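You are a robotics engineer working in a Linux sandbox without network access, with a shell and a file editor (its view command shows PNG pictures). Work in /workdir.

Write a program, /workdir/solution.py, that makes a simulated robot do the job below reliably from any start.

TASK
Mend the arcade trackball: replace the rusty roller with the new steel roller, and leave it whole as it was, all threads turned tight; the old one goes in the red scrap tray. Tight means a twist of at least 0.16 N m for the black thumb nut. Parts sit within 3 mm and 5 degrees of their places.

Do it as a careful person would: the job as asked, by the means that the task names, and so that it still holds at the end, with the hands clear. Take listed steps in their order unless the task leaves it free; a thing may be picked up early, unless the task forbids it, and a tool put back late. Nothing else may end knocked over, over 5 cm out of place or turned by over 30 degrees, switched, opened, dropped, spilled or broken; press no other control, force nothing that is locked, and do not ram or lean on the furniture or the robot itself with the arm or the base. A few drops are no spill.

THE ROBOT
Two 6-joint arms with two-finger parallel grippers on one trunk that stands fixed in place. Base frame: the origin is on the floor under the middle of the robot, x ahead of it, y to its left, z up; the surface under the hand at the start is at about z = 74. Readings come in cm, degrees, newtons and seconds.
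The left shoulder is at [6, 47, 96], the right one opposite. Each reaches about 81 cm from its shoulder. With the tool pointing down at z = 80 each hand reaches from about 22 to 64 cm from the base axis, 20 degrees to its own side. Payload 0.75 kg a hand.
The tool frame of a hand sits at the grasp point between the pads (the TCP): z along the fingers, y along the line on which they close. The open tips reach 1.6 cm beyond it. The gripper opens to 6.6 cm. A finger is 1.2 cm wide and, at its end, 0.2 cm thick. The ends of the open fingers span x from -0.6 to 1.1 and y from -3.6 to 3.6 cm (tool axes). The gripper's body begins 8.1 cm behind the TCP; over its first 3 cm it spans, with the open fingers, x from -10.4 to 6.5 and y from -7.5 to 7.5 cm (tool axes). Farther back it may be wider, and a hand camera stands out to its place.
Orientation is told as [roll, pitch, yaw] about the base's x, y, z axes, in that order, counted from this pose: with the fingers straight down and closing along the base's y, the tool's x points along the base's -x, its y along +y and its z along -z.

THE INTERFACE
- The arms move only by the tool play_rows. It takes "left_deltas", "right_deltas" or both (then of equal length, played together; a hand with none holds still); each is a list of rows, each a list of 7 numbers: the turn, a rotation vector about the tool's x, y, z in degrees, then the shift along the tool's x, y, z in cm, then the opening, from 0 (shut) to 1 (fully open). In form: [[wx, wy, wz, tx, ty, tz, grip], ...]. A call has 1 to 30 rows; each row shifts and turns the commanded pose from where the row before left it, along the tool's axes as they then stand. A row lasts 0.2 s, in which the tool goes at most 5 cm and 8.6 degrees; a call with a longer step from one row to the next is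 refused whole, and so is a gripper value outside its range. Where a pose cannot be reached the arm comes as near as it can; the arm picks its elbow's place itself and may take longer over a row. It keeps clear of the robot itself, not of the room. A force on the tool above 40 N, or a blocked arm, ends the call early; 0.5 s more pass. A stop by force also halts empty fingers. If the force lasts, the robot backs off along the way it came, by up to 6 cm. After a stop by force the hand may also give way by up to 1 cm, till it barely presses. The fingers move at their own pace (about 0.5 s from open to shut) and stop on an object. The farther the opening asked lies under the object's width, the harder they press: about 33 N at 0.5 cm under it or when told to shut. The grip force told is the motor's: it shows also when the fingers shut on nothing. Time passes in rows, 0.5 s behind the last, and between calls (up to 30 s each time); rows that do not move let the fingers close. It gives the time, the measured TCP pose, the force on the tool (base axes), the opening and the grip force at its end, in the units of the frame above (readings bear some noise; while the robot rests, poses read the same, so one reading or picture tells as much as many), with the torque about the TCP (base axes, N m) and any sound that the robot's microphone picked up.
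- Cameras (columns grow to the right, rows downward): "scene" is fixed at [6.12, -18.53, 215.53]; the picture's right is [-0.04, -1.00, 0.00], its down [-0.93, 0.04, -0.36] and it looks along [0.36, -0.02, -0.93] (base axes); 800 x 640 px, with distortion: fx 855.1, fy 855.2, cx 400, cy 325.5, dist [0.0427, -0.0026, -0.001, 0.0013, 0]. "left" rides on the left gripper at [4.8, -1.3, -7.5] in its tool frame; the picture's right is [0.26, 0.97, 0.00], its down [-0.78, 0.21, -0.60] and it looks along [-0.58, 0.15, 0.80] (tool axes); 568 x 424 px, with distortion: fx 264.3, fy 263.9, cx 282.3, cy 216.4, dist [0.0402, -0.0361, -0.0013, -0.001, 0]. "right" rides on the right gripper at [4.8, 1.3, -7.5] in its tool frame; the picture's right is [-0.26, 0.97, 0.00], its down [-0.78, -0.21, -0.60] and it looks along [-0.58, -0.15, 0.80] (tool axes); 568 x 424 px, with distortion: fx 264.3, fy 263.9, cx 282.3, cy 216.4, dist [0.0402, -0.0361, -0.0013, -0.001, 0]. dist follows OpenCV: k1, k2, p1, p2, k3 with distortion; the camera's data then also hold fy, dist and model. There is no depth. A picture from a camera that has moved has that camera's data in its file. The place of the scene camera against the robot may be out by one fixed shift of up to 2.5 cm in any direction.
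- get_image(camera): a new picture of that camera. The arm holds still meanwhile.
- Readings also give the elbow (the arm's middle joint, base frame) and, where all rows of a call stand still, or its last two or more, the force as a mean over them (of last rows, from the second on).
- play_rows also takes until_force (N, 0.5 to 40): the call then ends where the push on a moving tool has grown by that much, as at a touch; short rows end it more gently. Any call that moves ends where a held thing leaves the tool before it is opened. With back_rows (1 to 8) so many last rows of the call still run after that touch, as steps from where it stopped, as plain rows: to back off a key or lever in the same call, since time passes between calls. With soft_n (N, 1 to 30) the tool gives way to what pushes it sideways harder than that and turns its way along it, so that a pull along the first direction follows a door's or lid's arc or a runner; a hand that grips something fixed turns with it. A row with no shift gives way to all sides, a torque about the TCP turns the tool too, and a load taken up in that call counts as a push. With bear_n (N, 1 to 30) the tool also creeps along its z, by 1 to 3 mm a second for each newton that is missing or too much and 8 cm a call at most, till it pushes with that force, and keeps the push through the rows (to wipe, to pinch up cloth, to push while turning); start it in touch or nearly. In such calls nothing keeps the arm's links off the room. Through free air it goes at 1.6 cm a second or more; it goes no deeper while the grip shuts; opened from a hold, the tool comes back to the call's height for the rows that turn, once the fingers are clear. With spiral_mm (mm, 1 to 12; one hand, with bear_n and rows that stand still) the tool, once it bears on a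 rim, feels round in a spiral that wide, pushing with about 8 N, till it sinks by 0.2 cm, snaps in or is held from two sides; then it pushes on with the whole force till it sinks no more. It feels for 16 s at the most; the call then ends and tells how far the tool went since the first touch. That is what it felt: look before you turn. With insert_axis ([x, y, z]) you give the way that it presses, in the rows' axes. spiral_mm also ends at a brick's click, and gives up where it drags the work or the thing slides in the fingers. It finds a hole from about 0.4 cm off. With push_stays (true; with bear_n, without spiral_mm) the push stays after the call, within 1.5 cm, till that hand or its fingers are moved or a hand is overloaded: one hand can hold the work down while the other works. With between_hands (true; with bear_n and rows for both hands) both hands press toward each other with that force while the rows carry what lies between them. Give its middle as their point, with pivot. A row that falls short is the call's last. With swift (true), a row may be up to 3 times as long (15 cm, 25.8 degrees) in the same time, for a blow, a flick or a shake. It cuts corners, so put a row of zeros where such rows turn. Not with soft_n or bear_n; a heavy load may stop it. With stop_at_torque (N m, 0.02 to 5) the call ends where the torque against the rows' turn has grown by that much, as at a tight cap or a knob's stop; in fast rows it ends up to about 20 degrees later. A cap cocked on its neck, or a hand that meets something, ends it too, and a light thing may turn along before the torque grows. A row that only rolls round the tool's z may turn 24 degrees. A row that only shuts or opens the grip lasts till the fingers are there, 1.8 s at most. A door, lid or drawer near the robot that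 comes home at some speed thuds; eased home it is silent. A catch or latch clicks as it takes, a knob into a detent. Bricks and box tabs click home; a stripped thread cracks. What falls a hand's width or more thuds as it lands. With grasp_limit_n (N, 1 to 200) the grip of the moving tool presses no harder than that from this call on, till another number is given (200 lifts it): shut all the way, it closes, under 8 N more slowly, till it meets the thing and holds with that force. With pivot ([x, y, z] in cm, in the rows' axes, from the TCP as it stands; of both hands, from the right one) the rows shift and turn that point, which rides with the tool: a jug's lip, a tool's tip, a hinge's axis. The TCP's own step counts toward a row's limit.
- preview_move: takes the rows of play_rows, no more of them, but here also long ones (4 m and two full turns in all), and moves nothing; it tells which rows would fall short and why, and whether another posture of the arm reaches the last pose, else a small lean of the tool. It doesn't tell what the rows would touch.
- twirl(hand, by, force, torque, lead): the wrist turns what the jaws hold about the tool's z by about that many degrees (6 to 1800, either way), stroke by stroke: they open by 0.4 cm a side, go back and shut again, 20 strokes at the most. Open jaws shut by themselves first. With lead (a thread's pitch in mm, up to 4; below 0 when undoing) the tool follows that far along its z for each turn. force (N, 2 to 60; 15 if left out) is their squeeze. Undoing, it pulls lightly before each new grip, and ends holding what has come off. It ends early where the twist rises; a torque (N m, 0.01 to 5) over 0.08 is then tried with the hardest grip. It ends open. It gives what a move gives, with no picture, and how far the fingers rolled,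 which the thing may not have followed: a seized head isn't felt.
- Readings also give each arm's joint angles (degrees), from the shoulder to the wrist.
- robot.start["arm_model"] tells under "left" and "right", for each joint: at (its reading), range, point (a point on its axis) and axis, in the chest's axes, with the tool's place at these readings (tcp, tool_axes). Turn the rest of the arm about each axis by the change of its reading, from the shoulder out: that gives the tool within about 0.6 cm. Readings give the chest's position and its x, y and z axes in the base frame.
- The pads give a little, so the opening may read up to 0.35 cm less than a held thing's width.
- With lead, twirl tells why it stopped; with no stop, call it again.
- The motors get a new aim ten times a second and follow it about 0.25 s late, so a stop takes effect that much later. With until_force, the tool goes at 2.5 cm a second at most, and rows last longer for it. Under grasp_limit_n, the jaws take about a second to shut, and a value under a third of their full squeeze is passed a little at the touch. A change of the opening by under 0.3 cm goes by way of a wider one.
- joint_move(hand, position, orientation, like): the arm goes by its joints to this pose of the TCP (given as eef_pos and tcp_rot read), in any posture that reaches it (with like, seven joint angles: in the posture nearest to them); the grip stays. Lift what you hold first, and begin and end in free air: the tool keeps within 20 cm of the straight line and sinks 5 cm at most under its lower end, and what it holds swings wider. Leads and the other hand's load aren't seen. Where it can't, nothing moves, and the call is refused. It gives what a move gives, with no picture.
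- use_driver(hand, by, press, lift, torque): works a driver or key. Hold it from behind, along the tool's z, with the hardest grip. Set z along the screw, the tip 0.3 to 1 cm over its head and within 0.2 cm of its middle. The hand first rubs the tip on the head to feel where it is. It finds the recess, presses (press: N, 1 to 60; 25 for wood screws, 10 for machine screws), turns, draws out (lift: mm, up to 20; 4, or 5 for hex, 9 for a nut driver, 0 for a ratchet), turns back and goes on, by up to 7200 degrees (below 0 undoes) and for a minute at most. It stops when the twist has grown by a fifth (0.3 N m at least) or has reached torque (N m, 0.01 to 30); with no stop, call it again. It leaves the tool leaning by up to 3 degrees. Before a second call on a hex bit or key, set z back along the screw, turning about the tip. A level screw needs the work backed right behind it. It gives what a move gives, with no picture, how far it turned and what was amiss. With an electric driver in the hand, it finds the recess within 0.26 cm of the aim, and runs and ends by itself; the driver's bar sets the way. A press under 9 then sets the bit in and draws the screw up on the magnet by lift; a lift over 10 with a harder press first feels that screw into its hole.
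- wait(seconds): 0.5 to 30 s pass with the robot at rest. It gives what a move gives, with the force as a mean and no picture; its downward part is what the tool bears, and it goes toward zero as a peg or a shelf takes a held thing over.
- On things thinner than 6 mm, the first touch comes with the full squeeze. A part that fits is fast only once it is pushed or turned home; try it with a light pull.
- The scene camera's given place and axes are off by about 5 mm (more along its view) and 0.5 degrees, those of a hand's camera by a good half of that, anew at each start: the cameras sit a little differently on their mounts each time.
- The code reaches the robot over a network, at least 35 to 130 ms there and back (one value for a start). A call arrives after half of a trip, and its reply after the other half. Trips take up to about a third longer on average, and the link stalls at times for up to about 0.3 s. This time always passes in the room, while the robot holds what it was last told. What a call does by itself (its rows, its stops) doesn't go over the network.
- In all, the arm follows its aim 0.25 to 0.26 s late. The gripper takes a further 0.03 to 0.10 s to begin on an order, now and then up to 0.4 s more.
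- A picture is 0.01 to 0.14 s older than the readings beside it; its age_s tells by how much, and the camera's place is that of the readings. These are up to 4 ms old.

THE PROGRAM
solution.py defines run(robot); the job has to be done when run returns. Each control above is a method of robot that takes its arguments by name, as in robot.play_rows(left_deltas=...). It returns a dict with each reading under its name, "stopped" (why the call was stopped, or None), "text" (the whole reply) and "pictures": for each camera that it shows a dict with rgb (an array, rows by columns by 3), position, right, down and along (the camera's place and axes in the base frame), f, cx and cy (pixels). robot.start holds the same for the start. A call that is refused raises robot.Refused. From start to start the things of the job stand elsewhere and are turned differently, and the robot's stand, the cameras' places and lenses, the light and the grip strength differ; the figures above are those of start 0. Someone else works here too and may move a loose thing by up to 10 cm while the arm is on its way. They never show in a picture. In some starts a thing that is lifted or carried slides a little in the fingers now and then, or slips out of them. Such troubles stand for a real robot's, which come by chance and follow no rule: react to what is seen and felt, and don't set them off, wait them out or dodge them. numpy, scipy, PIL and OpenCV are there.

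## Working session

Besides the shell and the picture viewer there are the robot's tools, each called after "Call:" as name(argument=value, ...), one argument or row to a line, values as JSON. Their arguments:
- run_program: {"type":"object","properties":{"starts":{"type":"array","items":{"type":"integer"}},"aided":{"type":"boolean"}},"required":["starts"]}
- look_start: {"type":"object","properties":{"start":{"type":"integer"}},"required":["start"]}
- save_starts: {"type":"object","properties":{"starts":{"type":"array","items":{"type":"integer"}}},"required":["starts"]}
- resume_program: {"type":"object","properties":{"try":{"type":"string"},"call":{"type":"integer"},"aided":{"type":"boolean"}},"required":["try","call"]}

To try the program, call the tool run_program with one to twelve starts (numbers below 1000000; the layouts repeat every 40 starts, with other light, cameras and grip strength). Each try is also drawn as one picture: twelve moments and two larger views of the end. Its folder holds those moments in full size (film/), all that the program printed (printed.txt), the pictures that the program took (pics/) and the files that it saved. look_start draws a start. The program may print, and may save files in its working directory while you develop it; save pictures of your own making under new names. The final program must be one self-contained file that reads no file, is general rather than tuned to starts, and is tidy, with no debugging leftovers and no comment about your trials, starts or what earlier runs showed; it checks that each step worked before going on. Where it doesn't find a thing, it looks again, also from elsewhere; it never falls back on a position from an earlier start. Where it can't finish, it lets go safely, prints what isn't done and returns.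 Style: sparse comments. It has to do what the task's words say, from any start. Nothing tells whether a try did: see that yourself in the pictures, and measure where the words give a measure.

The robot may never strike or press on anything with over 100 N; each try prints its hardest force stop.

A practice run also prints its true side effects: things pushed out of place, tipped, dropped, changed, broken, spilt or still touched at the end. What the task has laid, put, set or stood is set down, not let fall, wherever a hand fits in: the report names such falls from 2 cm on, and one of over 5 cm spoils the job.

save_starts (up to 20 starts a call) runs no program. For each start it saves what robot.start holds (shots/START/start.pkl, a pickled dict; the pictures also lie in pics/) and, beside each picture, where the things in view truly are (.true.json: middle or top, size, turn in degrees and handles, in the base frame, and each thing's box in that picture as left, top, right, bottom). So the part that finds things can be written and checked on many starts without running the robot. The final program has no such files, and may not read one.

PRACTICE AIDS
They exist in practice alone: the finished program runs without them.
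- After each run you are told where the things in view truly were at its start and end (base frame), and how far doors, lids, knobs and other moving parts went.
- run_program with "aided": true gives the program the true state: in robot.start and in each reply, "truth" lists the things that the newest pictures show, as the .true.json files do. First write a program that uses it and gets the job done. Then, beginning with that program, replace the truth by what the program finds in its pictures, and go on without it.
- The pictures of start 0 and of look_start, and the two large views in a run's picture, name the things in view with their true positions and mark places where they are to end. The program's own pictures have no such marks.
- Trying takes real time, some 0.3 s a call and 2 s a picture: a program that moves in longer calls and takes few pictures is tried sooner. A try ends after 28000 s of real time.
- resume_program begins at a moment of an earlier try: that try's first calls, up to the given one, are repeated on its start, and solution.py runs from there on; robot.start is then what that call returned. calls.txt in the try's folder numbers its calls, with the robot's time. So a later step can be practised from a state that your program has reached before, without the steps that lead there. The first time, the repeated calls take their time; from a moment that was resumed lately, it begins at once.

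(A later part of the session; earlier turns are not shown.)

Call:
run_program(
  starts=[36,22,13,58,23,60,72,38],
  aided=true,
)

```text
start 36: the program ran to its end; ended at 1768 s after 1094 calls; force stops 0; side effects: none; picture: runs/038_start36/film.png
truly, at the start (base frame, cm): new steel roller middle [57.4, -2.6, 75.7], turned -108.0 degrees; large yellow ball middle [46.0, -9.0, 79.6], turned -90.0 degrees; cream trackball cover middle [46.9, -9.0, 80.7], turned -90.0 degrees; black thumb nut middle [51.6, -9.0, 82.0], turned -90.0 degrees; red scrap tray top [47.5, 22.0, 75.2], turned -90.0 degrees; red scrap tray middle [47.5, 22.0, 76.0], turned -90.0 degrees; arcade trackball housing middle [46.9, -9.0, 78.3], turned -90.0 degrees; blue work board middle [53.5, -9.0, 75.4], turned -90.0 degrees; red trackball ball middle [46.3, 46.4, 76.4], turned -27.0 degrees; small white dish middle [46.3, 46.4, 75.0], turned -27.0 degrees
truly, at the end (base frame, cm): new steel roller middle [42.0, -11.1, 77.1], turned -90.0 degrees; steel roller middle [46.4, -6.7, 77.1], turned 0.0 degrees; large yellow ball middle [44.6, -9.2, 79.6], turned 0.0 degrees; cream trackball cover middle [45.5, -9.3, 80.7], turned -90.0 degrees; black thumb nut middle [50.2, -9.3, 82.0], turned 2.0 degrees; rusty roller middle [47.5, 21.7, 76.1], turned -90.0 degrees; red scrap tray top [47.5, 22.0, 75.2], turned -90.0 degrees; red trackball ball middle [46.3, 46.4, 76.4], turned -27.0 degrees; small white dish middle [46.3, 46.4, 75.0], turned -27.0 degrees; red scrap tray middle [47.5, 22.0, 76.0], turned -90.0 degrees
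[ 0.   -1.45 -0.3 ]
987     track cover 0.82 0.80 err[-0.03 -0.06 -0.01] y0 t0/0
994     track cover 0.85 0.85 err[-0.01 -0.02 -0.01] y-0 t0/0
1017   twist 3 5 4 turns 0.28 Fz -0.2 nut[-0.05  0.   -0.01] y51 t0 cover[ 0.   -1.35 -0.3 ]
1022     track cover 0.86 0.86 err[-0.05 -0.02 -0.01] y0 t0/0
1034     track cover 0.87 0.87 err[-0.06 -0.02 -0.01] y0 t0/0
1060   twist 3 0 2 6 6 7 8 14 18 20 23 30 turns 0.28 Fz 0.6 nut[-0.05  0.   -0.01] y4 t0 cover[ 0.   -1.35 -0.3 ]
1065     track cover 0.82 0.82 err[-0.01  0.01 -0.01] y0 t0/0
1072     track cover 0.89 0.89 err[-0.04 -0.03 -0.01] y0 t0/0
1089   twist 32 turns 0.28 Fz 2.7 nut[-0.05  0.   -0.01] y2 t0 cover[ 0.   -1.35 -0.3 ]
1091 t 1563 sim 1760
Done: screw the thumb nut tight
                                                                                                                                                                                                                                                                                                                                                                                                                                                                                                                                                                                                                                                                                                                                                                                                                                                                                                                                                                                                                                                                                                                                                                                                                                                                                                                                                                                                                                                                                                                                                            
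[558] Trying again, because the fingers missed the new roller.
END housing [ 0.   -1.45 -0.3 ] new roller [ 0.   -0.05  0.   -0.  ] ball [ 0.05  0.1  -0.  ] cover [0.   0.1  0.   0.01] thumb nut [0.05 0.   0.  ]
calls 1094 pics 145 real 1567 cpu 54 sim 1767.6

start 22: the program ran to its end; ended at 1734 s after 1053 calls; force stops 0; side effects: none; picture: runs/038_start22/film.png
truly, at the start (base frame, cm): new steel roller middle [57.8, -9.8, 75.7], turned -94.0 degrees; large yellow ball middle [46.0, -9.0, 79.6], turned -90.0 degrees; cream trackball cover middle [46.8, -9.0, 80.7], turned -90.0 degrees; black thumb nut middle [51.6, -9.0, 82.0], turned -90.0 degrees; red scrap tray top [47.5, 22.0, 75.2], turned -90.0 degrees; arcade trackball housing middle [46.9, -9.0, 78.3], turned -90.0 degrees; red scrap tray middle [47.5, 22.0, 76.0], turned -90.0 degrees; blue work board middle [53.5, -9.0, 75.4], turned -90.0 degrees
truly, at the end (base frame, cm): new steel roller middle [43.5, -10.9, 77.1], turned -91.0 degrees; steel roller middle [47.9, -6.5, 77.1], turned -1.0 degrees; large yellow ball middle [46.0, -9.0, 79.6], turned -92.0 degrees; cream trackball cover middle [46.9, -9.1, 80.7], turned -90.0 degrees; black thumb nut middle [51.7, -9.1, 82.0], turned 2.0 degrees; rusty roller middle [47.5, 21.5, 76.1], turned -88.0 degrees; red scrap tray top [47.5, 22.0, 75.2], turned -90.0 degrees; red trackball ball middle [46.6, 43.8, 76.4], turned -28.0 degrees; small white dish middle [46.6, 43.8, 75.0], turned -28.0 degrees; red scrap tray middle [47.5, 22.0, 76.0], turned -90.0 degrees
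[ 0.    0.05 -0.1 ]
959     track cover 0.82 0.82 err[ 0.03  0.01 -0.01] y-0 t0/0
965     track cover 0.89 0.88 err[-0.02  0.01 -0.01] y-0 t0/0
992   twist -4 2 5 6 turns 0.17 Fz 3.7 nut[ 0.05  0.   -0.01] y28 t0 cover[ 0.    0.05 -0.1 ]
997     track cover 0.83 0.83 err[ 0.01 -0.01 -0.01] y-0 t0/0
1004     track cover 0.85 0.86 err[ 0.03  0.04 -0.01] y-0 t0/0
1020   twist 9 9 19 17 24 24 28 35 turns 0.17 Fz -2.8 nut[ 0.05  0.   -0.01] y4 t0 cover[ 0.    0.05 -0.1 ]
1025     track cover 0.82 0.82 err[ 0.01 -0.   -0.01] y-0 t0/0
1033     track cover 0.84 0.85 err[ 0.02  0.02 -0.01] y-0 t0/0
1048   twist 38 turns 0.17 Fz -3.2 nut[ 0.05  0.   -0.01] y2 t0 cover[ 0.    0.05 -0.1 ]
1050 t 1509 sim 1726
Done: screw the thumb nut tight
                                                                                                                                                                                                                                                                                                                                                                                                                                                                                                                                                                                                                                                                                                                                                                                                                                                                                                                                                                                                                                                                                                                                                                                                                                                                                                                                                                                                                                                                                                                                                            
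[665] Trying again, because the cover is not where it was.
END housing [-1.    0.05 -0.09] new roller [-0.   -0.02 -0.06 -0.  ] ball [-0.05  0.09 -0.  ] cover [ 1.   -0.   -0.01  0.01] thumb nut [0.05 0.08 0.  ]
calls 1053 pics 138 real 1513 cpu 47 sim 1734.0

start 13: the program ran to its end; ended at 1815 s after 1098 calls; force stops 0; side effects: none; picture: runs/038_start13/film.png
truly, at the start (base frame, cm): new steel roller middle [53.6, 1.1, 75.7], turned -92.0 degrees; large yellow ball middle [46.0, -9.0, 79.6], turned -90.0 degrees; cream trackball cover middle [46.8, -9.0, 80.7], turned -90.0 degrees; black thumb nut middle [51.6, -9.0, 82.0], turned -90.0 degrees; red scrap tray top [47.5, 22.0, 75.2], turned -90.0 degrees; red scrap tray middle [47.5, 22.0, 76.0], turned -90.0 degrees; arcade trackball housing middle [46.9, -9.0, 78.3], turned -90.0 degrees; blue work board middle [53.5, -9.0, 75.4], turned -90.0 degrees; red trackball ball middle [49.4, 44.0, 76.4], turned 31.0 degrees; small white dish middle [49.4, 44.0, 75.0], turned 31.0 degrees
truly, at the end (base frame, cm): new steel roller middle [43.6, -11.1, 77.1], turned -94.0 degrees; large yellow ball middle [46.2, -9.3, 79.6], turned -94.0 degrees; cream trackball cover middle [47.1, -9.4, 80.7], turned -94.0 degrees; black thumb nut middle [51.8, -9.7, 82.0], turned -123.0 degrees; rusty roller middle [47.5, 21.7, 76.1], turned -90.0 degrees; red scrap tray top [47.5, 22.0, 75.2], turned -90.0 degrees; red trackball ball middle [49.4, 44.0, 76.4], turned 31.0 degrees; small white dish middle [49.4, 44.0, 75.0], turned 31.0 degrees; red scrap tray middle [47.5, 22.0, 76.0], turned -90.0 degrees
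 1 0 5 8 turns 0.43 Fz 0.3 nut[0.05 0.15 0.09] y7 t0 cover[-3.    0.15 -0.36]
999     track cover 0.82 0.83 err[ 0.    0.02 -0.01] y0 t0/0
1011     track cover 0.96 0.95 err[ 0.02 -0.01 -0.01] y0 t0/0
1042   twist 4 20 21 14 turns -0.26 Fz 2.8 nut[-0.04  0.03 -0.01] y-116 t0 cover[-4.    0.25 -0.34]
1047     track cover 0.94 0.93 err[-0.03 -0.07 -0.01] y1 t0/0
1058     track cover 0.83 0.84 err[-0.03 -0.04 -0.01] y0 t0/0
1071   twist 26 34 turns -0.26 Fz 0.8 nut[-0.04  0.03 -0.01] y-119 t0 cover[-4.    0.25 -0.34]
1076     track cover 0.89 0.89 err[-0.02 -0.05 -0.01] y0 t0/0
1081     track cover 0.86 0.84 err[-0.02 -0.06 -0.01] y0 t0/0
1093   twist 15 17 29 39 turns -0.26 Fz 2.4 nut[-0.04  0.03 -0.01] y-122 t0 cover[-4.    0.25 -0.34]
1095 t 1656 sim 1807
Done: screw the thumb nut tight
                                                                                                                                                                                                                                                                                                                                                                                                                                                                                                                                                                                                                                                                                                                                                                                                                                                                                                                                                                                                                                                                                                                                                                                                                                                                                                                                                                                                                                                                                                                                                            

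END housing [-4.    0.25 -0.34] new roller [-0.   -0.03 -0.14 -0.  ] ball [-0.05  0.04 -0.  ] cover [0.   0.   0.   0.01] thumb nut [-0.04  0.03  0.  ]
calls 1098 pics 137 real 1661 cpu 49 sim 1815.2

start 58: the program ran to its end; ended at 1828 s after 1094 calls; force stops 0; side effects: none; picture: runs/038_start58/film.png
truly, at the start (base frame, cm): new steel roller middle [39.1, -23.7, 75.5], turned 177.0 degrees; large yellow ball middle [46.0, -9.0, 79.6], turned -90.0 degrees; cream trackball cover middle [46.8, -9.0, 80.7], turned -90.0 degrees; black thumb nut middle [51.6, -9.0, 82.0], turned -90.0 degrees; red scrap tray top [47.5, 22.0, 75.2], turned -90.0 degrees; red scrap tray middle [47.5, 22.0, 76.0], turned -90.0 degrees; arcade trackball housing middle [46.9, -9.0, 78.3], turned -90.0 degrees; blue work board middle [53.5, -9.0, 75.4], turned -90.0 degrees; red trackball ball middle [43.7, 41.1, 76.4], turned 1.0 degrees; small white dish middle [43.7, 41.1, 75.0], turned 1.0 degrees
truly, at the end (base frame, cm): new steel roller middle [43.4, -11.0, 77.1], turned -92.0 degrees; steel roller middle [47.9, -6.7, 77.1], turned -2.0 degrees; large yellow ball middle [46.0, -9.2, 79.6], turned -93.0 degrees; cream trackball cover middle [46.8, -9.2, 80.7], turned -92.0 degrees; black thumb nut middle [51.6, -9.4, 82.0], turned -118.0 degrees; rusty roller middle [47.6, 21.7, 76.1], turned -89.0 degrees; red scrap tray top [47.5, 22.0, 75.2], turned -90.0 degrees; small white dish middle [43.7, 41.1, 75.0], turned 1.0 degrees; red scrap tray middle [47.5, 22.0, 76.0], turned -90.0 degrees
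[-2.   -0.05 -0.17]
1014     track cover 0.86 0.86 err[ 0.01 -0.04 -0.01] y0 t0/0
1018     track cover 0.86 0.86 err[ 0.03 -0.02 -0.01] y0 t0/0
1042   twist 4 15 13 12 turns -0.59 Fz 1.3 nut[ 0.05 -0.03 -0.01] y-116 t0 cover[-2.   -0.05 -0.17]
1047     track cover 0.85 0.84 err[ 0.02 -0.02 -0.01] y0 t0/0
1055     track cover 0.91 0.89 err[ 0.01 -0.04 -0.01] y1 t0/0
1065   twist 19 31 turns -0.59 Fz -0.2 nut[ 0.05 -0.03 -0.01] y-118 t0 cover[-2.   -0.05 -0.17]
1070     track cover 0.86 0.86 err[ 0.   -0.05 -0.01] y0 t0/0
1075     track cover 0.84 0.84 err[ 0.01 -0.02 -0.01] y0 t0/0
1089   twist 9 32 turns -0.59 Fz -0.3 nut[ 0.05 -0.03 -0.01] y-118 t0 cover[-2.   -0.05 -0.17]
1091 t 1622 sim 1820
Done: screw the thumb nut tight
                                                                                                                                                                                                                                                                                                                                                                                                                                                                                                                                                                                                                                                                                                                                                                                                                                                                                                                                                                                                                                                                                                                                                                                                                                                                                                                                                                                                                                                                                                                                                            
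[665] Trying again, because the cover is not where it was.
END housing [-2.    0.05 -0.17] new roller [-0.   -0.09 -0.12 -0.  ] ball [-0.05 -0.03 -0.  ] cover [ 0.   -0.1   0.    0.01] thumb nut [-0.05 -0.03  0.  ]
calls 1094 pics 140 real 1627 cpu 48 sim 1827.8

start 23: the program ran to its end; ended at 1714 s after 1102 calls; force stops 0; side effects: none; picture: runs/038_start23/film.png
truly, at the start (base frame, cm): new steel roller middle [52.4, -33.1, 75.7], turned -77.0 degrees; large yellow ball middle [51.0, -9.0, 79.6], turned -90.0 degrees; cream trackball cover middle [51.9, -9.0, 80.7], turned -90.0 degrees; black thumb nut middle [56.6, -9.0, 82.0], turned -90.0 degrees; red scrap tray top [52.5, 22.0, 75.2], turned -90.0 degrees; arcade trackball housing middle [51.9, -9.0, 78.3], turned -90.0 degrees; red scrap tray middle [52.5, 22.0, 76.0], turned -90.0 degrees; blue work board middle [58.5, -9.0, 75.4], turned -90.0 degrees
truly, at the end (base frame, cm): new steel roller middle [48.3, -11.1, 77.1], turned -95.0 degrees; steel roller middle [53.0, -7.1, 77.1], turned -5.0 degrees; large yellow ball middle [50.9, -9.5, 79.6], turned -95.0 degrees; cream trackball cover middle [51.8, -9.6, 80.7], turned -95.0 degrees; black thumb nut middle [56.5, -10.0, 82.0], turned -71.0 degrees; rusty roller middle [52.5, 21.7, 76.1], turned -90.0 degrees; red scrap tray top [52.5, 22.0, 75.2], turned -90.0 degrees; red scrap tray middle [52.5, 22.0, 76.0], turned -90.0 degrees
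 turns 1.20 Fz 6.1 nut[-0.03 -0.07  0.09] y2 t0 cover[-4.   -0.05 -0.44]
1002     track cover 0.91 0.91 err[-0.   -0.07 -0.01] y-0 t0/0
1008     track cover 0.85 0.85 err[ 0.01 -0.06 -0.01] y-0 t0/0
1046   twist 3 4 0 3 1 2 turns 0.08 Fz 6.5 nut[-0.03  0.01 -0.01] y-36 t0 cover[-5.   -0.05 -0.53]
1051     track cover 0.86 0.86 err[-0.   -0.02 -0.01] y0 t0/0
1056     track cover 0.87 0.86 err[-0.01 -0.03 -0.01] y0 t0/0
1076   twist 8 6 14 16 12 19 28 33 turns 0.08 Fz 4.2 nut[-0.03  0.01 -0.01] y-68 t0 cover[-5.   -0.05 -0.53]
1081     track cover 0.88 0.89 err[ 0.03 -0.   -0.01] y0 t0/0
1088     track cover 0.89 0.86 err[-0.03 -0.   -0.01] y0 t0/0
1097   twist 30 turns 0.08 Fz 0.0 nut[-0.03  0.01 -0.01] y-70 t0 cover[-5.   -0.05 -0.53]
1099 t 1604 sim 1706
Done: screw the thumb nut tight
                                                                                                                                                                                                                                                                                                                                                                                                                                                                                                                                                                                                                                                                                                                                                                                                                                                                                                                                                                                                                                                                                                                                                                                                                                                                                                                                                                                                                                                                                                                                                            

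END housing [-5.   -0.05 -0.53] new roller [-0.   -0.01  0.   -0.  ] ball [-0.05  0.03 -0.  ] cover [0.   0.   0.   0.01] thumb nut [-0.03  0.01  0.  ]
calls 1102 pics 128 real 1608 cpu 43 sim 1713.7

start 60: the program ran to its end; ended at 1943 s after 1198 calls; force stops 0; side effects: none; picture: runs/038_start60/film.png
truly, at the start (base frame, cm): new steel roller middle [53.1, -20.7, 76.1], turned 136.0 degrees; large yellow ball middle [46.0, -4.0, 79.6], turned -90.0 degrees; cream trackball cover middle [46.8, -4.0, 80.7], turned -90.0 degrees; black thumb nut middle [51.6, -4.0, 82.0], turned -90.0 degrees; red scrap tray top [47.5, 27.0, 75.2], turned -90.0 degrees; arcade trackball housing middle [46.9, -4.0, 78.3], turned -90.0 degrees; red scrap tray middle [47.5, 27.0, 76.0], turned -90.0 degrees; blue work board middle [53.5, -4.0, 75.4], turned -90.0 degrees
truly, at the end (base frame, cm): new steel roller middle [44.1, -6.3, 77.1], turned -98.0 degrees; steel roller middle [48.9, -2.5, 77.1], turned -8.0 degrees; large yellow ball middle [46.8, -4.7, 79.6], turned -101.0 degrees; cream trackball cover middle [47.6, -4.9, 80.7], turned -98.0 degrees; rusty roller middle [47.5, 26.7, 76.1], turned -89.0 degrees; red scrap tray top [47.5, 27.0, 75.2], turned -90.0 degrees; small white dish middle [47.4, 45.3, 75.0], turned 14.0 degrees; red scrap tray middle [47.5, 27.0, 76.0], turned -90.0 degrees
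.49 Fz -4.3 nut[-0.01 -0.11  0.09] y91 t1 cover[-6.    0.75 -0.61]
1107     track cover 0.95 0.94 err[ 0.   -0.03 -0.01] y-0 t0/0
1112     track cover 0.87 0.87 err[ 0.03 -0.01 -0.01] y-0 t0/0
1148   twist 0 3 9 3 11 7 turns -0.56 Fz -2.2 nut[ 0.09  0.07 -0.01] y-114 t0 cover[-8.    0.76 -0.78]
1153     track cover 0.94 0.94 err[ 0.01 -0.02 -0.01] y1 t0/0
1159     track cover 0.88 0.91 err[ 0.04  0.01 -0.01] y0 t0/0
1167   twist 21 32 turns -0.56 Fz -3.2 nut[ 0.09  0.07 -0.01] y-116 t0 cover[-8.    0.76 -0.78]
1172     track cover 0.98 0.98 err[ 0.02 -0.   -0.01] y1 t0/0
1180     track cover 0.78 0.77 err[ 0.04  0.04 -0.01] y0 t0/0
1193   twist 15 28 28 44 turns -0.56 Fz 1.7 nut[ 0.09  0.07 -0.01] y-122 t0 cover[-8.    0.76 -0.78]
1195 t 1786 sim 1934
Done: screw the thumb nut tight
                                                                                                                                                                                                                                                                                                                                                                                                                                                                                                                                                                                                                                                                                                                                                                                                                                                                                                                                                                                                                                                                                                                                                                                                                                                                                                                                                                                                                                                                                                                                                            

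END housing [-8.    0.86 -0.78] new roller [ 0.   -0.03 -0.08 -0.  ] ball [-0.06  0.08 -0.  ] cover [ 0.   -0.1   0.    0.01] thumb nut [-0.    0.06  0.  ]
calls 1198 pics 139 real 1792 cpu 48 sim 1942.8

start 72: the program did not end by itself; ended at 189 s after 107 calls; force stops 0; side effects: tb nut is still touched; picture: runs/038_start72/film.png
truly, at the start (base frame, cm): new steel roller middle [40.4, -26.8, 75.5], turned -167.0 degrees; large yellow ball middle [46.0, -4.0, 79.6], turned -90.0 degrees; cream trackball cover middle [46.8, -4.0, 80.7], turned -90.0 degrees; black thumb nut middle [51.6, -4.0, 82.0], turned -90.0 degrees; red scrap tray top [47.5, 27.0, 75.2], turned -90.0 degrees; red scrap tray middle [47.5, 27.0, 76.0], turned -90.0 degrees; arcade trackball housing middle [46.9, -4.0, 78.3], turned -90.0 degrees; blue work board middle [53.5, -4.0, 75.4], turned -90.0 degrees; red trackball ball middle [47.5, 51.8, 76.4], turned -9.0 degrees; small white dish middle [47.5, 51.8, 75.0], turned -9.0 degrees
truly, at the end (base frame, cm): new steel roller middle [40.4, -26.8, 75.5], turned -167.0 degrees; steel roller middle [47.8, -1.5, 77.1], turned 0.0 degrees; large yellow ball middle [46.0, -4.0, 79.6], turned -90.0 degrees; cream trackball cover middle [46.9, -4.0, 80.7], turned -90.0 degrees; black thumb nut middle [51.6, -4.0, 82.0], turned -90.0 degrees; red scrap tray top [47.5, 27.0, 75.2], turned -90.0 degrees; arcade trackball housing middle [46.9, -4.0, 78.3], turned -90.0 degrees; blue work board middle [53.5, -4.0, 75.4], turned -90.0 degrees; keypad leaflet middle [83.9, 1.0, 87.3], turned -90.0 degrees; red scrap tray middle [47.5, 27.0, 76.0], turned -90.0 degrees
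31 cal right 0.84
59 cal left 0.89
68   inspect scrap tray 0.47 0.45 0.76 0.76 0.42 0.18 0.34 0.12 (array([ 1.39, 31.14, -0.  ]), 'err[-0.11  0.14 -0.  ] y0 t0/0')
78   inspect ball rest 0.76 0.76 0.76 0.77 0.06 0.04 0.06 0.05 (array([  8.95, -18.48,   0.  ]), 'err[-0.05 -0.08  0.  ] t0/')
87   inspect new roller 0.63 0.22 0.70 0.63 0.28 0.18 0.19 0.16 (array([ -5.29, -22.77,   0.67]), 'err[ 0.02 -0.04 -0.  ] y1 t0/0')
87 t 141 sim 162
Done: find the parts
90     track cover 0.90 0.90 err[ 0.07  0.04 -0.01] y0 t0/0
96     track cover 0.83 0.84 err[ 0.09  0.03 -0.01] y-0 t0/0

start 38: the program ran to its end; ended at 1436 s after 856 calls; force stops 0; side effects: none; picture: runs/038_start38/film.png
truly, at the start (base frame, cm): new steel roller middle [49.4, -26.0, 75.7], turned 158.0 degrees; large yellow ball middle [46.0, -4.0, 79.6], turned -90.0 degrees; cream trackball cover middle [46.8, -4.0, 80.7], turned -90.0 degrees; black thumb nut middle [51.6, -4.0, 82.0], turned -90.0 degrees; red scrap tray top [47.5, 27.0, 75.2], turned -90.0 degrees; arcade trackball housing middle [46.8, -4.0, 78.3], turned -90.0 degrees; red scrap tray middle [47.5, 27.0, 76.0], turned -90.0 degrees; blue work board middle [53.5, -4.0, 75.4], turned -90.0 degrees
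truly, at the end (base frame, cm): new steel roller middle [50.7, -27.9, 75.7], turned 157.0 degrees; steel roller middle [47.9, -1.5, 77.1], turned 0.0 degrees; large yellow ball middle [55.0, -22.5, 77.9], turned -112.0 degrees; cream trackball cover middle [29.8, -4.1, 76.1], turned -90.0 degrees; black thumb nut middle [52.0, -14.9, 75.5], turned 168.0 degrees; rusty roller middle [46.5, 10.3, 77.6], turned -15.0 degrees; red scrap tray top [47.5, 27.0, 75.2], turned -90.0 degrees; red trackball ball middle [47.4, 46.6, 76.4], turned 0.0 degrees; small white dish middle [47.4, 46.6, 75.0], turned 0.0 degrees; red scrap tray middle [47.5, 27.0, 76.0], turned -90.0 degrees
                                                                                                                                                                                                                                                                                                                                                                                                                                                                                    
[548]   ! 548 ["right hand out of reach, approached as far as the arm can: row 2 (row 2: the arm would meet the robot's body; short by 0.5 cm and 1.0 degrees)"]
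[548] Trying again, because the right arm stopped short: out of reach.
[602]   ! 602 ['right hand out of reach, approached as far as the arm can: row 11 (row 11: joint 2 at its end (1 is at the shoulder); short by 0.5 cm and 6.0 degrees)']
[602] Trying again, because the right arm stopped short: out of reach.
[656]   ! 656 ['right hand out of reach, approached as far as the arm can: row 10 (row 10: joint 2 at its end (1 is at the shoulder); short by 0.4 cm and 3.0 degrees)']
[656] Trying again, because the right arm stopped short: out of reach.
[710]   ! 710 ['right hand out of reach, approached as far as the arm can: row 9 (row 9: joint 2 at its end (1 is at the shoulder); short by 0.3 cm and 3.0 degrees)']
[710] Trying again, because the right arm stopped short: out of reach.
[764]   ! 764 ['right hand out of reach, approached as far as the arm can: row 11 (row 11: joint 2 at its end (1 is at the shoulder); short by 0.4 cm and 6.0 degrees)']
[764] Trying again, because the right arm stopped short: out of reach.
[823]   ! 823 ['right hand out of reach, approached as far as the arm can: row 2 (row 2: joint 2 at its end (1 is at the shoulder); short by 1.3 cm and 4.0 degrees)']
[823] Trying again, because the right arm stopped short: out of reach.
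[853]   ! 853 ['stopped in row 10 (right hand): the held thing left the tool; the commanded pose is now the measured one']
[853] Trying again, because the rusty roller slipped out of the fingers.
[853] Stopped, because 7 tries with the rusty roller failed. Not done: put the rusty roller in the scrap tray; seat the new roller; seat the ball; seat the cover; screw the thumb nut tight
END housing [0.   0.15 0.  ] new roller [-112.91    7.33  -22.52   -1.43] ball [  8.85 -18.5   -1.7 ] cover [  0.   -17.2   -0.1   -4.59] thumb nut [  0.25 -10.9   -6.5 ]
calls 856 pics 176 real 1306 cpu 41 sim 1435.8
```

```bash
cd /workdir; ls; ls src dev; wc -l src/*.py; ls runs | tail -20
```

```text
dev
pics
runs
shots
solution.py
src
src_v1
start0
dev:
a3.py
a4.py
a5.py
a6.py
base0.py
col1.py
cov1.pkl
cov1.py
d1.py
d2.py
d3.py
d4.py
d5.py
d6.py
dbg.py
e1.py
e2.py
e3.py
ed.py
fake.py
fing.pkl
fing1.py
fing2.py
h1.py
hooks.py
id1.py
kin1.py
kin2.py
kin3.py
kin4.py
m1.py
m10.py
m11.py
m12.py
m13.py
m14.py
m2.py
m20.py
m3.py
m4.py
m5.py
m6.py
m7.py
m8.py
m9.py
mk.py
mont.py
mount.pkl
n1.py
n2.py
n3.py
n4.py
n5.py
n6.py
n7.py
n8.py
o.py
t1.py
ts.py
v0.py

src:
a_geom.py
b_parts.py
c_vision.py
d_arm.py
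e_bench.py
f_job.py
  171 src/a_geom.py
  177 src/b_parts.py
  231 src/c_vision.py
  283 src/d_arm.py
  403 src/e_bench.py
  199 src/f_job.py
 1464 total
032_start0
032_start37
032_start5
032_start8
033_start10
033_start13
033_start18
033_start20
033_start22
033_start23
033_start36
033_start38
038_start13
038_start22
038_start23
038_start36
038_start38
038_start58
038_start60
038_start72
```

```bash
cd /workdir; cat src/a_geom.py src/b_parts.py
```

```text
"""Replaces the rusty roller of the arcade trackball.

Lengths are in cm, angles in degrees. Poses are 4x4 matrices in the work frame: its origin lies
on the work board under the seated ball, x points to the stud and z up.
"""
import itertools

import cv2
import numpy as np
from scipy.spatial.transform import Rotation

inv = np.linalg.inv
norm = np.linalg.norm
X, Y, Z = np.eye(3)
HOME = np.eye(4)
FINGERS_DOWN = np.diag([-1.0, 1.0, -1.0])
TABLE_HEIGHT = 74
TRIES = 7


class Stuck(Exception):
    """A step could not be done."""


class Mishap(Stuck):
    """A step went wrong in a way that another try may mend."""


# ---------------------------------------------------------------- geometry

def turn(vector):
    return cv2.Rodrigues(np.radians(np.asarray(vector, float)))[0]


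def turn_of(R):
    return Rotation.from_matrix(R).as_rotvec(degrees=True)


def frame(point=(0, 0, 0), R=np.eye(3)):
    T = np.eye(4)
    T[:3, :3], T[:3, 3] = R, point
    return T


def flat(point, yaw=0.0):
    return frame(point, turn(Z * yaw))


def twist(six):
    return frame(six[3:], turn(six[:3]))


def apply(T, points):
    return np.asarray(points, float) @ T[:3, :3].T + T[:3, 3]


def apply_each(poses, points):
    poses = np.asarray(poses)
    return points @ np.swapaxes(poses[..., :3, :3], -1, -2) + poses[..., None, :3, 3]


def gap(goal, now):
    return np.r_[turn_of(goal[:3, :3] @ now[:3, :3].T), goal[:3, 3] - now[:3, 3]]


def raised(T, height):
    return frame(Z * height) @ T


def unit(vector):
    return vector / max(norm(vector), 1e-9)


def heading(vector):
    return np.degrees(np.arctan2(vector[..., 1], vector[..., 0]))


def wrap(angle):
    return (angle + 180) % 360 - 180


def swing(a, b):
    """The rotation vector that takes direction a to direction b."""
    axis = np.cross(a, b)
    return unit(axis) * np.degrees(np.arctan2(norm(axis), a @ b))


def ramp(value, low, high):
    return np.clip((value - low) / (high - low), 0, 1)


def robust_fit(residuals, x, sigma, scale, steps=3):
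    """Reweighted Gauss-Newton with a zero-mean prior on x."""
    for _ in range(steps):
        r = residuals(x)
        J = np.array([(residuals(x + e) - r) / 1e-3 for e in np.eye(len(x)) * 1e-3])
        weight = 1 / (1 + (r / scale) ** 2) ** 2 / max(scale, 1) ** 2
        x = x - np.linalg.solve(J * weight @ J.T + np.diag(sigma ** -2.0), J @ (weight * r) + x / sigma ** 2)
    return x


class Shape:
    """An axis-aligned box, cylinder or sphere; `rounded` names the axes in which it is round."""

    def __init__(self, colour, centre, half, rounded='', solid=True):
        self.colour, self.solid = colour, solid
        self.centre, self.half = np.array(centre, float), np.array(half, float)
        self.rounded = np.array([axis in rounded for axis in 'xyz'])

    def vertices(self, eye):
        angles = np.linspace(0, 2 * np.pi, 40, endpoint=False)
        circle = np.c_[np.cos(angles), np.sin(angles)]
        if self.rounded.all():
            sight = eye - self.centre
            near = min(self.half[0] / norm(sight), 0.99)
            rim = np.c_[circle * np.sqrt(1 - near ** 2), np.full(len(circle), near)]
            corners = rim @ turn(swing(Z, sight)).T
        elif self.rounded.any():
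            corners = np.ones((len(circle), 3))
            corners[:, self.rounded] = circle
            corners = np.r_[corners, -corners]
        else:
            corners = np.array(list(itertools.product((-1, 1), repeat=3)))
        return self.centre + corners * self.half

    def hides(self, eye, points):
        half = np.maximum(self.half - 0.03, 0.01)
        start, way = (eye - self.centre) / half, (points - eye) / half + 1e-9
        ends = np.sort([(-1 - start) / way, (1 - start) / way], axis=0)
        enter, leave = np.maximum(ends[0].max(1), 0), np.minimum(ends[1].min(1), 1)
        if self.rounded.any():
            start, way = start[self.rounded], way[:, self.rounded]
            a, b = (way ** 2).sum(1), way @ start
            root = np.sqrt(np.maximum(b ** 2 - a * (start @ start - 1), 0))
            enter, leave = np.maximum(enter, (-b - root) / a), np.minimum(leave, (-b + root) / a)
        return enter < leave

    def surface(self, spacing=1.0):
        counts = (2 * self.half / spacing).astype(int) + 2
        grid = np.array(list(itertools.product(*[np.linspace(-1, 1, count) for count in counts])))
        grid = grid[np.abs(grid).max(1) == 1]
        grid[:, self.rounded] /= np.maximum(norm(grid[:, self.rounded], axis=1, keepdims=True), 1)
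        return self.centre + grid * self.half

    def distance(self, points):
        """Signed distance of points from the surface."""
        local = points - self.centre
        beyond = (np.abs(local) - self.half)[:, ~self.rounded]
        if self.rounded.any():
            beyond = np.c_[beyond, norm(local[:, self.rounded], axis=1) - self.half[self.rounded][0]]
        return norm(np.maximum(beyond, 0), axis=1) + np.minimum(beyond.max(1), 0)


def box(colour, xs, ys, zs, solid=True):
    limits = np.array([xs, ys, zs], float)
    return Shape(colour, limits.mean(1), np.abs(limits[:, 1] - limits[:, 0]) / 2, solid=solid)


def walls(xs, ys, top):
    return [*[box(None, (x, x + inward), ys, (0, top)) for x, inward in zip(xs, (0.3, -0.3))],
            *[box(None, xs, (y, y + inward), (0, top)) for y, inward in zip(ys, (0.3, -0.3))]]


def post(colour, x, y, radius, zs, solid=True):
    return Shape(colour, (x, y, np.mean(zs)), (radius, radius, (zs[1] - zs[0]) / 2), 'xy', solid)


def shaft(colour, radius, xs):
    return Shape(colour, (np.mean(xs), 0, 0), ((xs[1] - xs[0]) / 2, radius, radius), 'yz')


# ---------------------------------------------------------------- the hand and the things

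FULL_OPENING, FULL_GRIP = 6.6, 200
PINCH = np.array([0.3, 0, 1.25])
# Corners of the finger on the tool's +y side, with y counted from its pad.
TIP_FRONT, TIP_BACK = np.array([0.872, 0.012, 1.629]), np.array([-0.079, 0.003, 1.61])
TIP_OUTER = np.array([0.872, 0.246, 1.629])
ROOT_BACK, ROOT_OUTER = np.array([-2.489, 0.672, -5.0]), np.array([1.918, 2.412, -3.5])
FINGER = np.array([TIP_FRONT, TIP_BACK, TIP_OUTER, ROOT_OUTER, (-3.1, 0.8, -6.5), (1.9, 0.5, -3.5),
                   (2, 4.5, -6), (-3.1, 4.5, -6.5)])
KNUCKLE = np.array([(x, y, z) for x, z in ((1.9, -3.4), (2.6, -3.9), (3.0, -4.8), (2.6, -7.5), (-1, -7.5))
                    for y in (0.45, 2.9)] + [(1.5, 4.5, -7.5)])
FINGER_EDGES = np.array([tip + (np.array(root) - tip) * share for share in (0, 0.1, 0.2, 0.3, 0.42, 0.6, 0.8, 1, 1.3)
                         for tip, root in ((TIP_FRONT, (2.4, 0.5, -3.5)), (TIP_BACK, (-2, 0.5, -3.5)),
                                           (TIP_OUTER, ROOT_OUTER), (TIP_BACK + Y * 0.23, (-2, 2.4, -3.5)))])
HAND_BODY = np.array([*itertools.product((-3.3, 0, 3.3), np.linspace(-8, 8, 9), (-7.6, -11)),
                      *itertools.product((-11, -8.5, -6), (-3, 0, 3), (-9.5, -15)),
                      *itertools.product((5, 7), (-3, -1, 1, 3), (-6.6, -9.5))])
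CAMERA_MOUNT = {'left': twist([-31.163, -23.965, 72.438, 4.82, -1.28, -7.46]),
                'right': twist([-25.679, -33.357, 100.808, 4.82, 1.28, -7.36])}
# How far a fit may turn a thing about x, y, z and shift it along them.
SLIDING = (0.01, 0.01, 3, 0.5, 0.5, 0.001)
TUMBLING = (3, 3, 6, 0.5, 0.5, 0.3)
PINCHED = (0.5, 3, 0.5, 0.4, 0.08, 0.04)


def hand_points(opening):
    finger = FINGER_EDGES + Y * opening / 2
    return np.vstack([finger, finger * [1, -1, 1], HAND_BODY])


def hand_axes(yaw, pitch=0.0):
    """Tool axes; a positive pitch swings the fingers out along `yaw`."""
    return turn(Z * yaw) @ turn(Y * -pitch) @ FINGERS_DOWN


def hand_at(point, R, local=PINCH):
    """The tool pose with axes R that has the tool's point `local` at `point`."""
    return frame(np.asarray(point, float) - R @ local, R)


def spins(axis, angles):
    return np.array([frame(R=turn(axis * angle)) for angle in angles])


def circle(radius, z, count=12):
    return [turn(Z * 360 * k / count) @ X * radius + Z * z for k in range(count)]


def border(xs, ys, z):
    corners = np.array([(xs[0], ys[0], z), (xs[1], ys[0], z), (xs[1], ys[1], z), (xs[0], ys[1], z)], float)
    return np.linspace(corners, np.roll(corners, 1, axis=0), 5, endpoint=False).reshape(-1, 3)


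class Thing:
    """Something on the bench, described in its own frame.

    resting: its pose on level ground; deck: the height at which it bears other things;
    signs: colours expected at points, by which it is spotted; freedom: how it can be displaced;
    grasps: tool poses that hold it, each with a penalty; spins: turns that leave it the same.
    """
    pose = deck = None
    resting = HOME
    freedom = SLIDING
    yaws = (0,)
    spins = HOME[None]

    def surface(self, spacing=1.0):
        return np.vstack([shape.surface(spacing) for shape in self.shapes])

    def distance_from(self, pose):
        """How far it sticks out of the space that it would fill at a pose."""
        return max(shape.distance(apply(inv(pose) @ self.pose, shape.surface())).max() for shape in self.shapes)


class Board(Thing):
    name = 'work board'
    thickness = 0.8
    shapes = [box('blue', (-15, 15), (-40, 40), (-thickness, 0))]
    signs = [('blue', border((-14.3, 14.3), (-39.3, 39.3), 0)), ('not blue', border((-16, 16), (-41, 41), 0))]
    yaws = range(-90, 90)


class Tray(Thing):
    name = 'scrap tray'
    deck = 0.4
    shapes = [box('red', (-5, 5), (-6, 6), (0, 2.5), solid=False), *walls((-5, 5), (-6, 6), 2.5)]
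    signs = [('red', border((-4.3, 4.3), (-5.3, 5.3), 2.3)), ('not red', border((-6, 6), (-7, 7), 1.5))]
    yaws = range(-90, 90, 10)


class Ring(Thing):
    name = 'ball rest'
    seat = flat((0, 0, 3.1))
    shapes = [post('dark', 0, 0, 2.05, (0, 0.8))]
    signs = [('dark', circle(1.78, 0.5)), ('not dark', circle(0.7, 0.4)), ('blue', circle(2.9, 0.4))]


class Housing(Thing):
    name = 'housing'
    deck = 0.4
    ball_seat, cover_seat = flat((0, 0, 4.8)), flat((0, 0, 6.5))
    roller_seats = flat((-2.5, -1.5, 2.3), -90), flat((1.5, 2.5, 2.3))
    forks = [box(None, *apply(seat, [(x - 0.2, -1.1, -1.9), (x + 0.2, 1.1, 0.7)]).T)
             for seat in roller_seats for x in (-2.25, 2.25)]
    shapes = [box('black', (-5.5, 7.2), (-5.5, 5.5), (0.4, 3.8), solid=False), *walls((-5.5, 7.2), (-5.5, 5.5), 3.8),
              post('black', 5.6, 0, 0.7, (0.4, 6.2)), post(None, 5.6, 0, 0.3, (6.2, 7.1)), *forks,
              post(None, 1.75, -1.75, 0.7, (0.4, 3)),
              *[post(None, x, y, 0.35, (0, 4.6)) for x in (-4.85, 6.55) for y in (-4.85, 4.85)]]
    signs = [('dark', border((-5.35, 7.05), (-5.35, 5.35), 3.3)), ('dark', [(5.6, 0, 5)]),
             ('not dark', border((-6.5, 8.2), (-6.5, 6.5), 3.3))]
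    yaws = range(0, 360, 4)


class Cover(Thing):
    name = 'cover'
    deck, freedom = 0, TUMBLING
    nut_seat = flat((5.6, 0, 0.7))
    bars = [box('orange', (-0.95, 2.55), (3.75 * side, 4.65 * side), (0, 1.48)) for side in (-1, 1)]
    shapes = [box('cream', (-5.5, 7.2), (-5.5, 5.5), (-2.7, 0)), *bars]
    signs = [*[('orange', [(x, y, 3.8) for x in (-0.6, 0.8, 2.2)]) for y in (-4.2, 4.2)],
             ('cream', border((-5, 6.7), (-5, 5), 2.7)), ('not cream', circle(1.9, 2.7))]
    resting = flat((0, 0, 2.7))
    yaws = range(0, 360, 4)
    width, opening = 0.9, 2.4
    grasps = [(hand_at((0.8, y, 0.65), hand_axes(yaw, pitch)), 0)
              for y in (-4.2, 4.2) for yaw in (0, 180) for pitch in range(-30, 31, 2)]


class Ball(Thing):
    name = 'ball'
    freedom = TUMBLING
    shapes = [Shape('yellowish', (0, 0, 0), [2.86] * 3, 'xyz')]
    signs = [('yellow', circle(2.3, 2.86)), ('not yellow', circle(4, 2.86))]
    resting = flat((0, 0, 2.86))
    width, opening = 5.6, FULL_OPENING
    grasps = [(hand_at((0, 0, 0), hand_axes(0, pitch), PINCH - Z * 0.3), 0) for pitch in range(0, 45, 2)]
    spins = spins(Z, range(0, 360, 10))


class Nut(Thing):
    name = 'thumb nut'
    freedom = TUMBLING
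    shapes = [post(None, 0, 0, 1.27, (-0.7, 0.68)), post('grey', 0, 0, 1.278, (0.69, 0.7), solid=False),
              post('dark', 0, 0, 0.32, (0.69, 0.7), solid=False)]
    signs = [('grey', circle(0.85, 1.3)), ('not grey', circle(2.5, 1.3))] * 2
    resting = flat((0, 0, 0.7))
    width, opening = 2.45, 3.6
    grasps = [(hand_at((0, 0, 0.1), hand_axes(0, pitch)), 0) for pitch in range(0, 37)]
    spins = spins(Z, range(0, 360, 4))


class Roller(Thing):
    """Its x axis points to the toothed wheel, which the hand's camera should face."""
    freedom = TUMBLING
    resting = frame((0, 0, 0.88), turn(Y * -5.2))
    yaws = range(0, 360, 8)
    width, opening = 1.3, 2.2
    grasps = [(hand_at((x, 0, 0), hand_axes(yaw, pitch), PINCH - Z * deeper), 8 * abs(x) - 10 * deeper + 8 - yaw / 30)
              for x in (-1, -0.5, 0, 0.5, 1) for yaw in (0, 180) for pitch in range(-35, 36, 5) for deeper in (0, 0.2)]
    spins = spins(X, range(-36, 37, 3))

    def __init__(self, name, colour):
        self.name = name
        self.shapes = [shaft(colour, 0.68, (-2, 2)), shaft('steel', 0.5, (-2.5, -2)), shaft(None, 0.5, (2, 2.5)),
                       shaft('dark', 1.17, (2.83, 3.03))]
        self.signs = [*[(colour, [(x * side, 0, 1) for x in np.linspace(0, 1.8, 5)]) for side in (-1, 1)],
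                      *[('dark', [(2.92, y * side, 1.2) for y in (0.55, 0.8)]) for side in (-1, 1)],
                      ('not ' + colour, [(x, y, 0.8) for x in (-1, 0, 1, 2, 3.8) for y in (-1.5, 1.5)] + [(4, 0, 0.8)]),
                      ('not dark', [(x, y, 0.8) for x in (1, 2, 3.8) for y in (-1.7, 1.7)] + [(4.2, 0, 0.8)])]


TRACKBALL_SIGNS = [('yellow', circle(1.2, 7.2)), ('grey', [(5.6, 0, 7.8) + point for point in circle(0.7, 0)]),
                   ('orange', [(x, y, 7.6) for x in (-0.3, 0.8, 1.9) for y in (-4.2, 4.2)]),
                   ('cream', [(x, y, 6.5) for x in (-4.3, 6.2) for y in (-3.8, 3.8)])]
```

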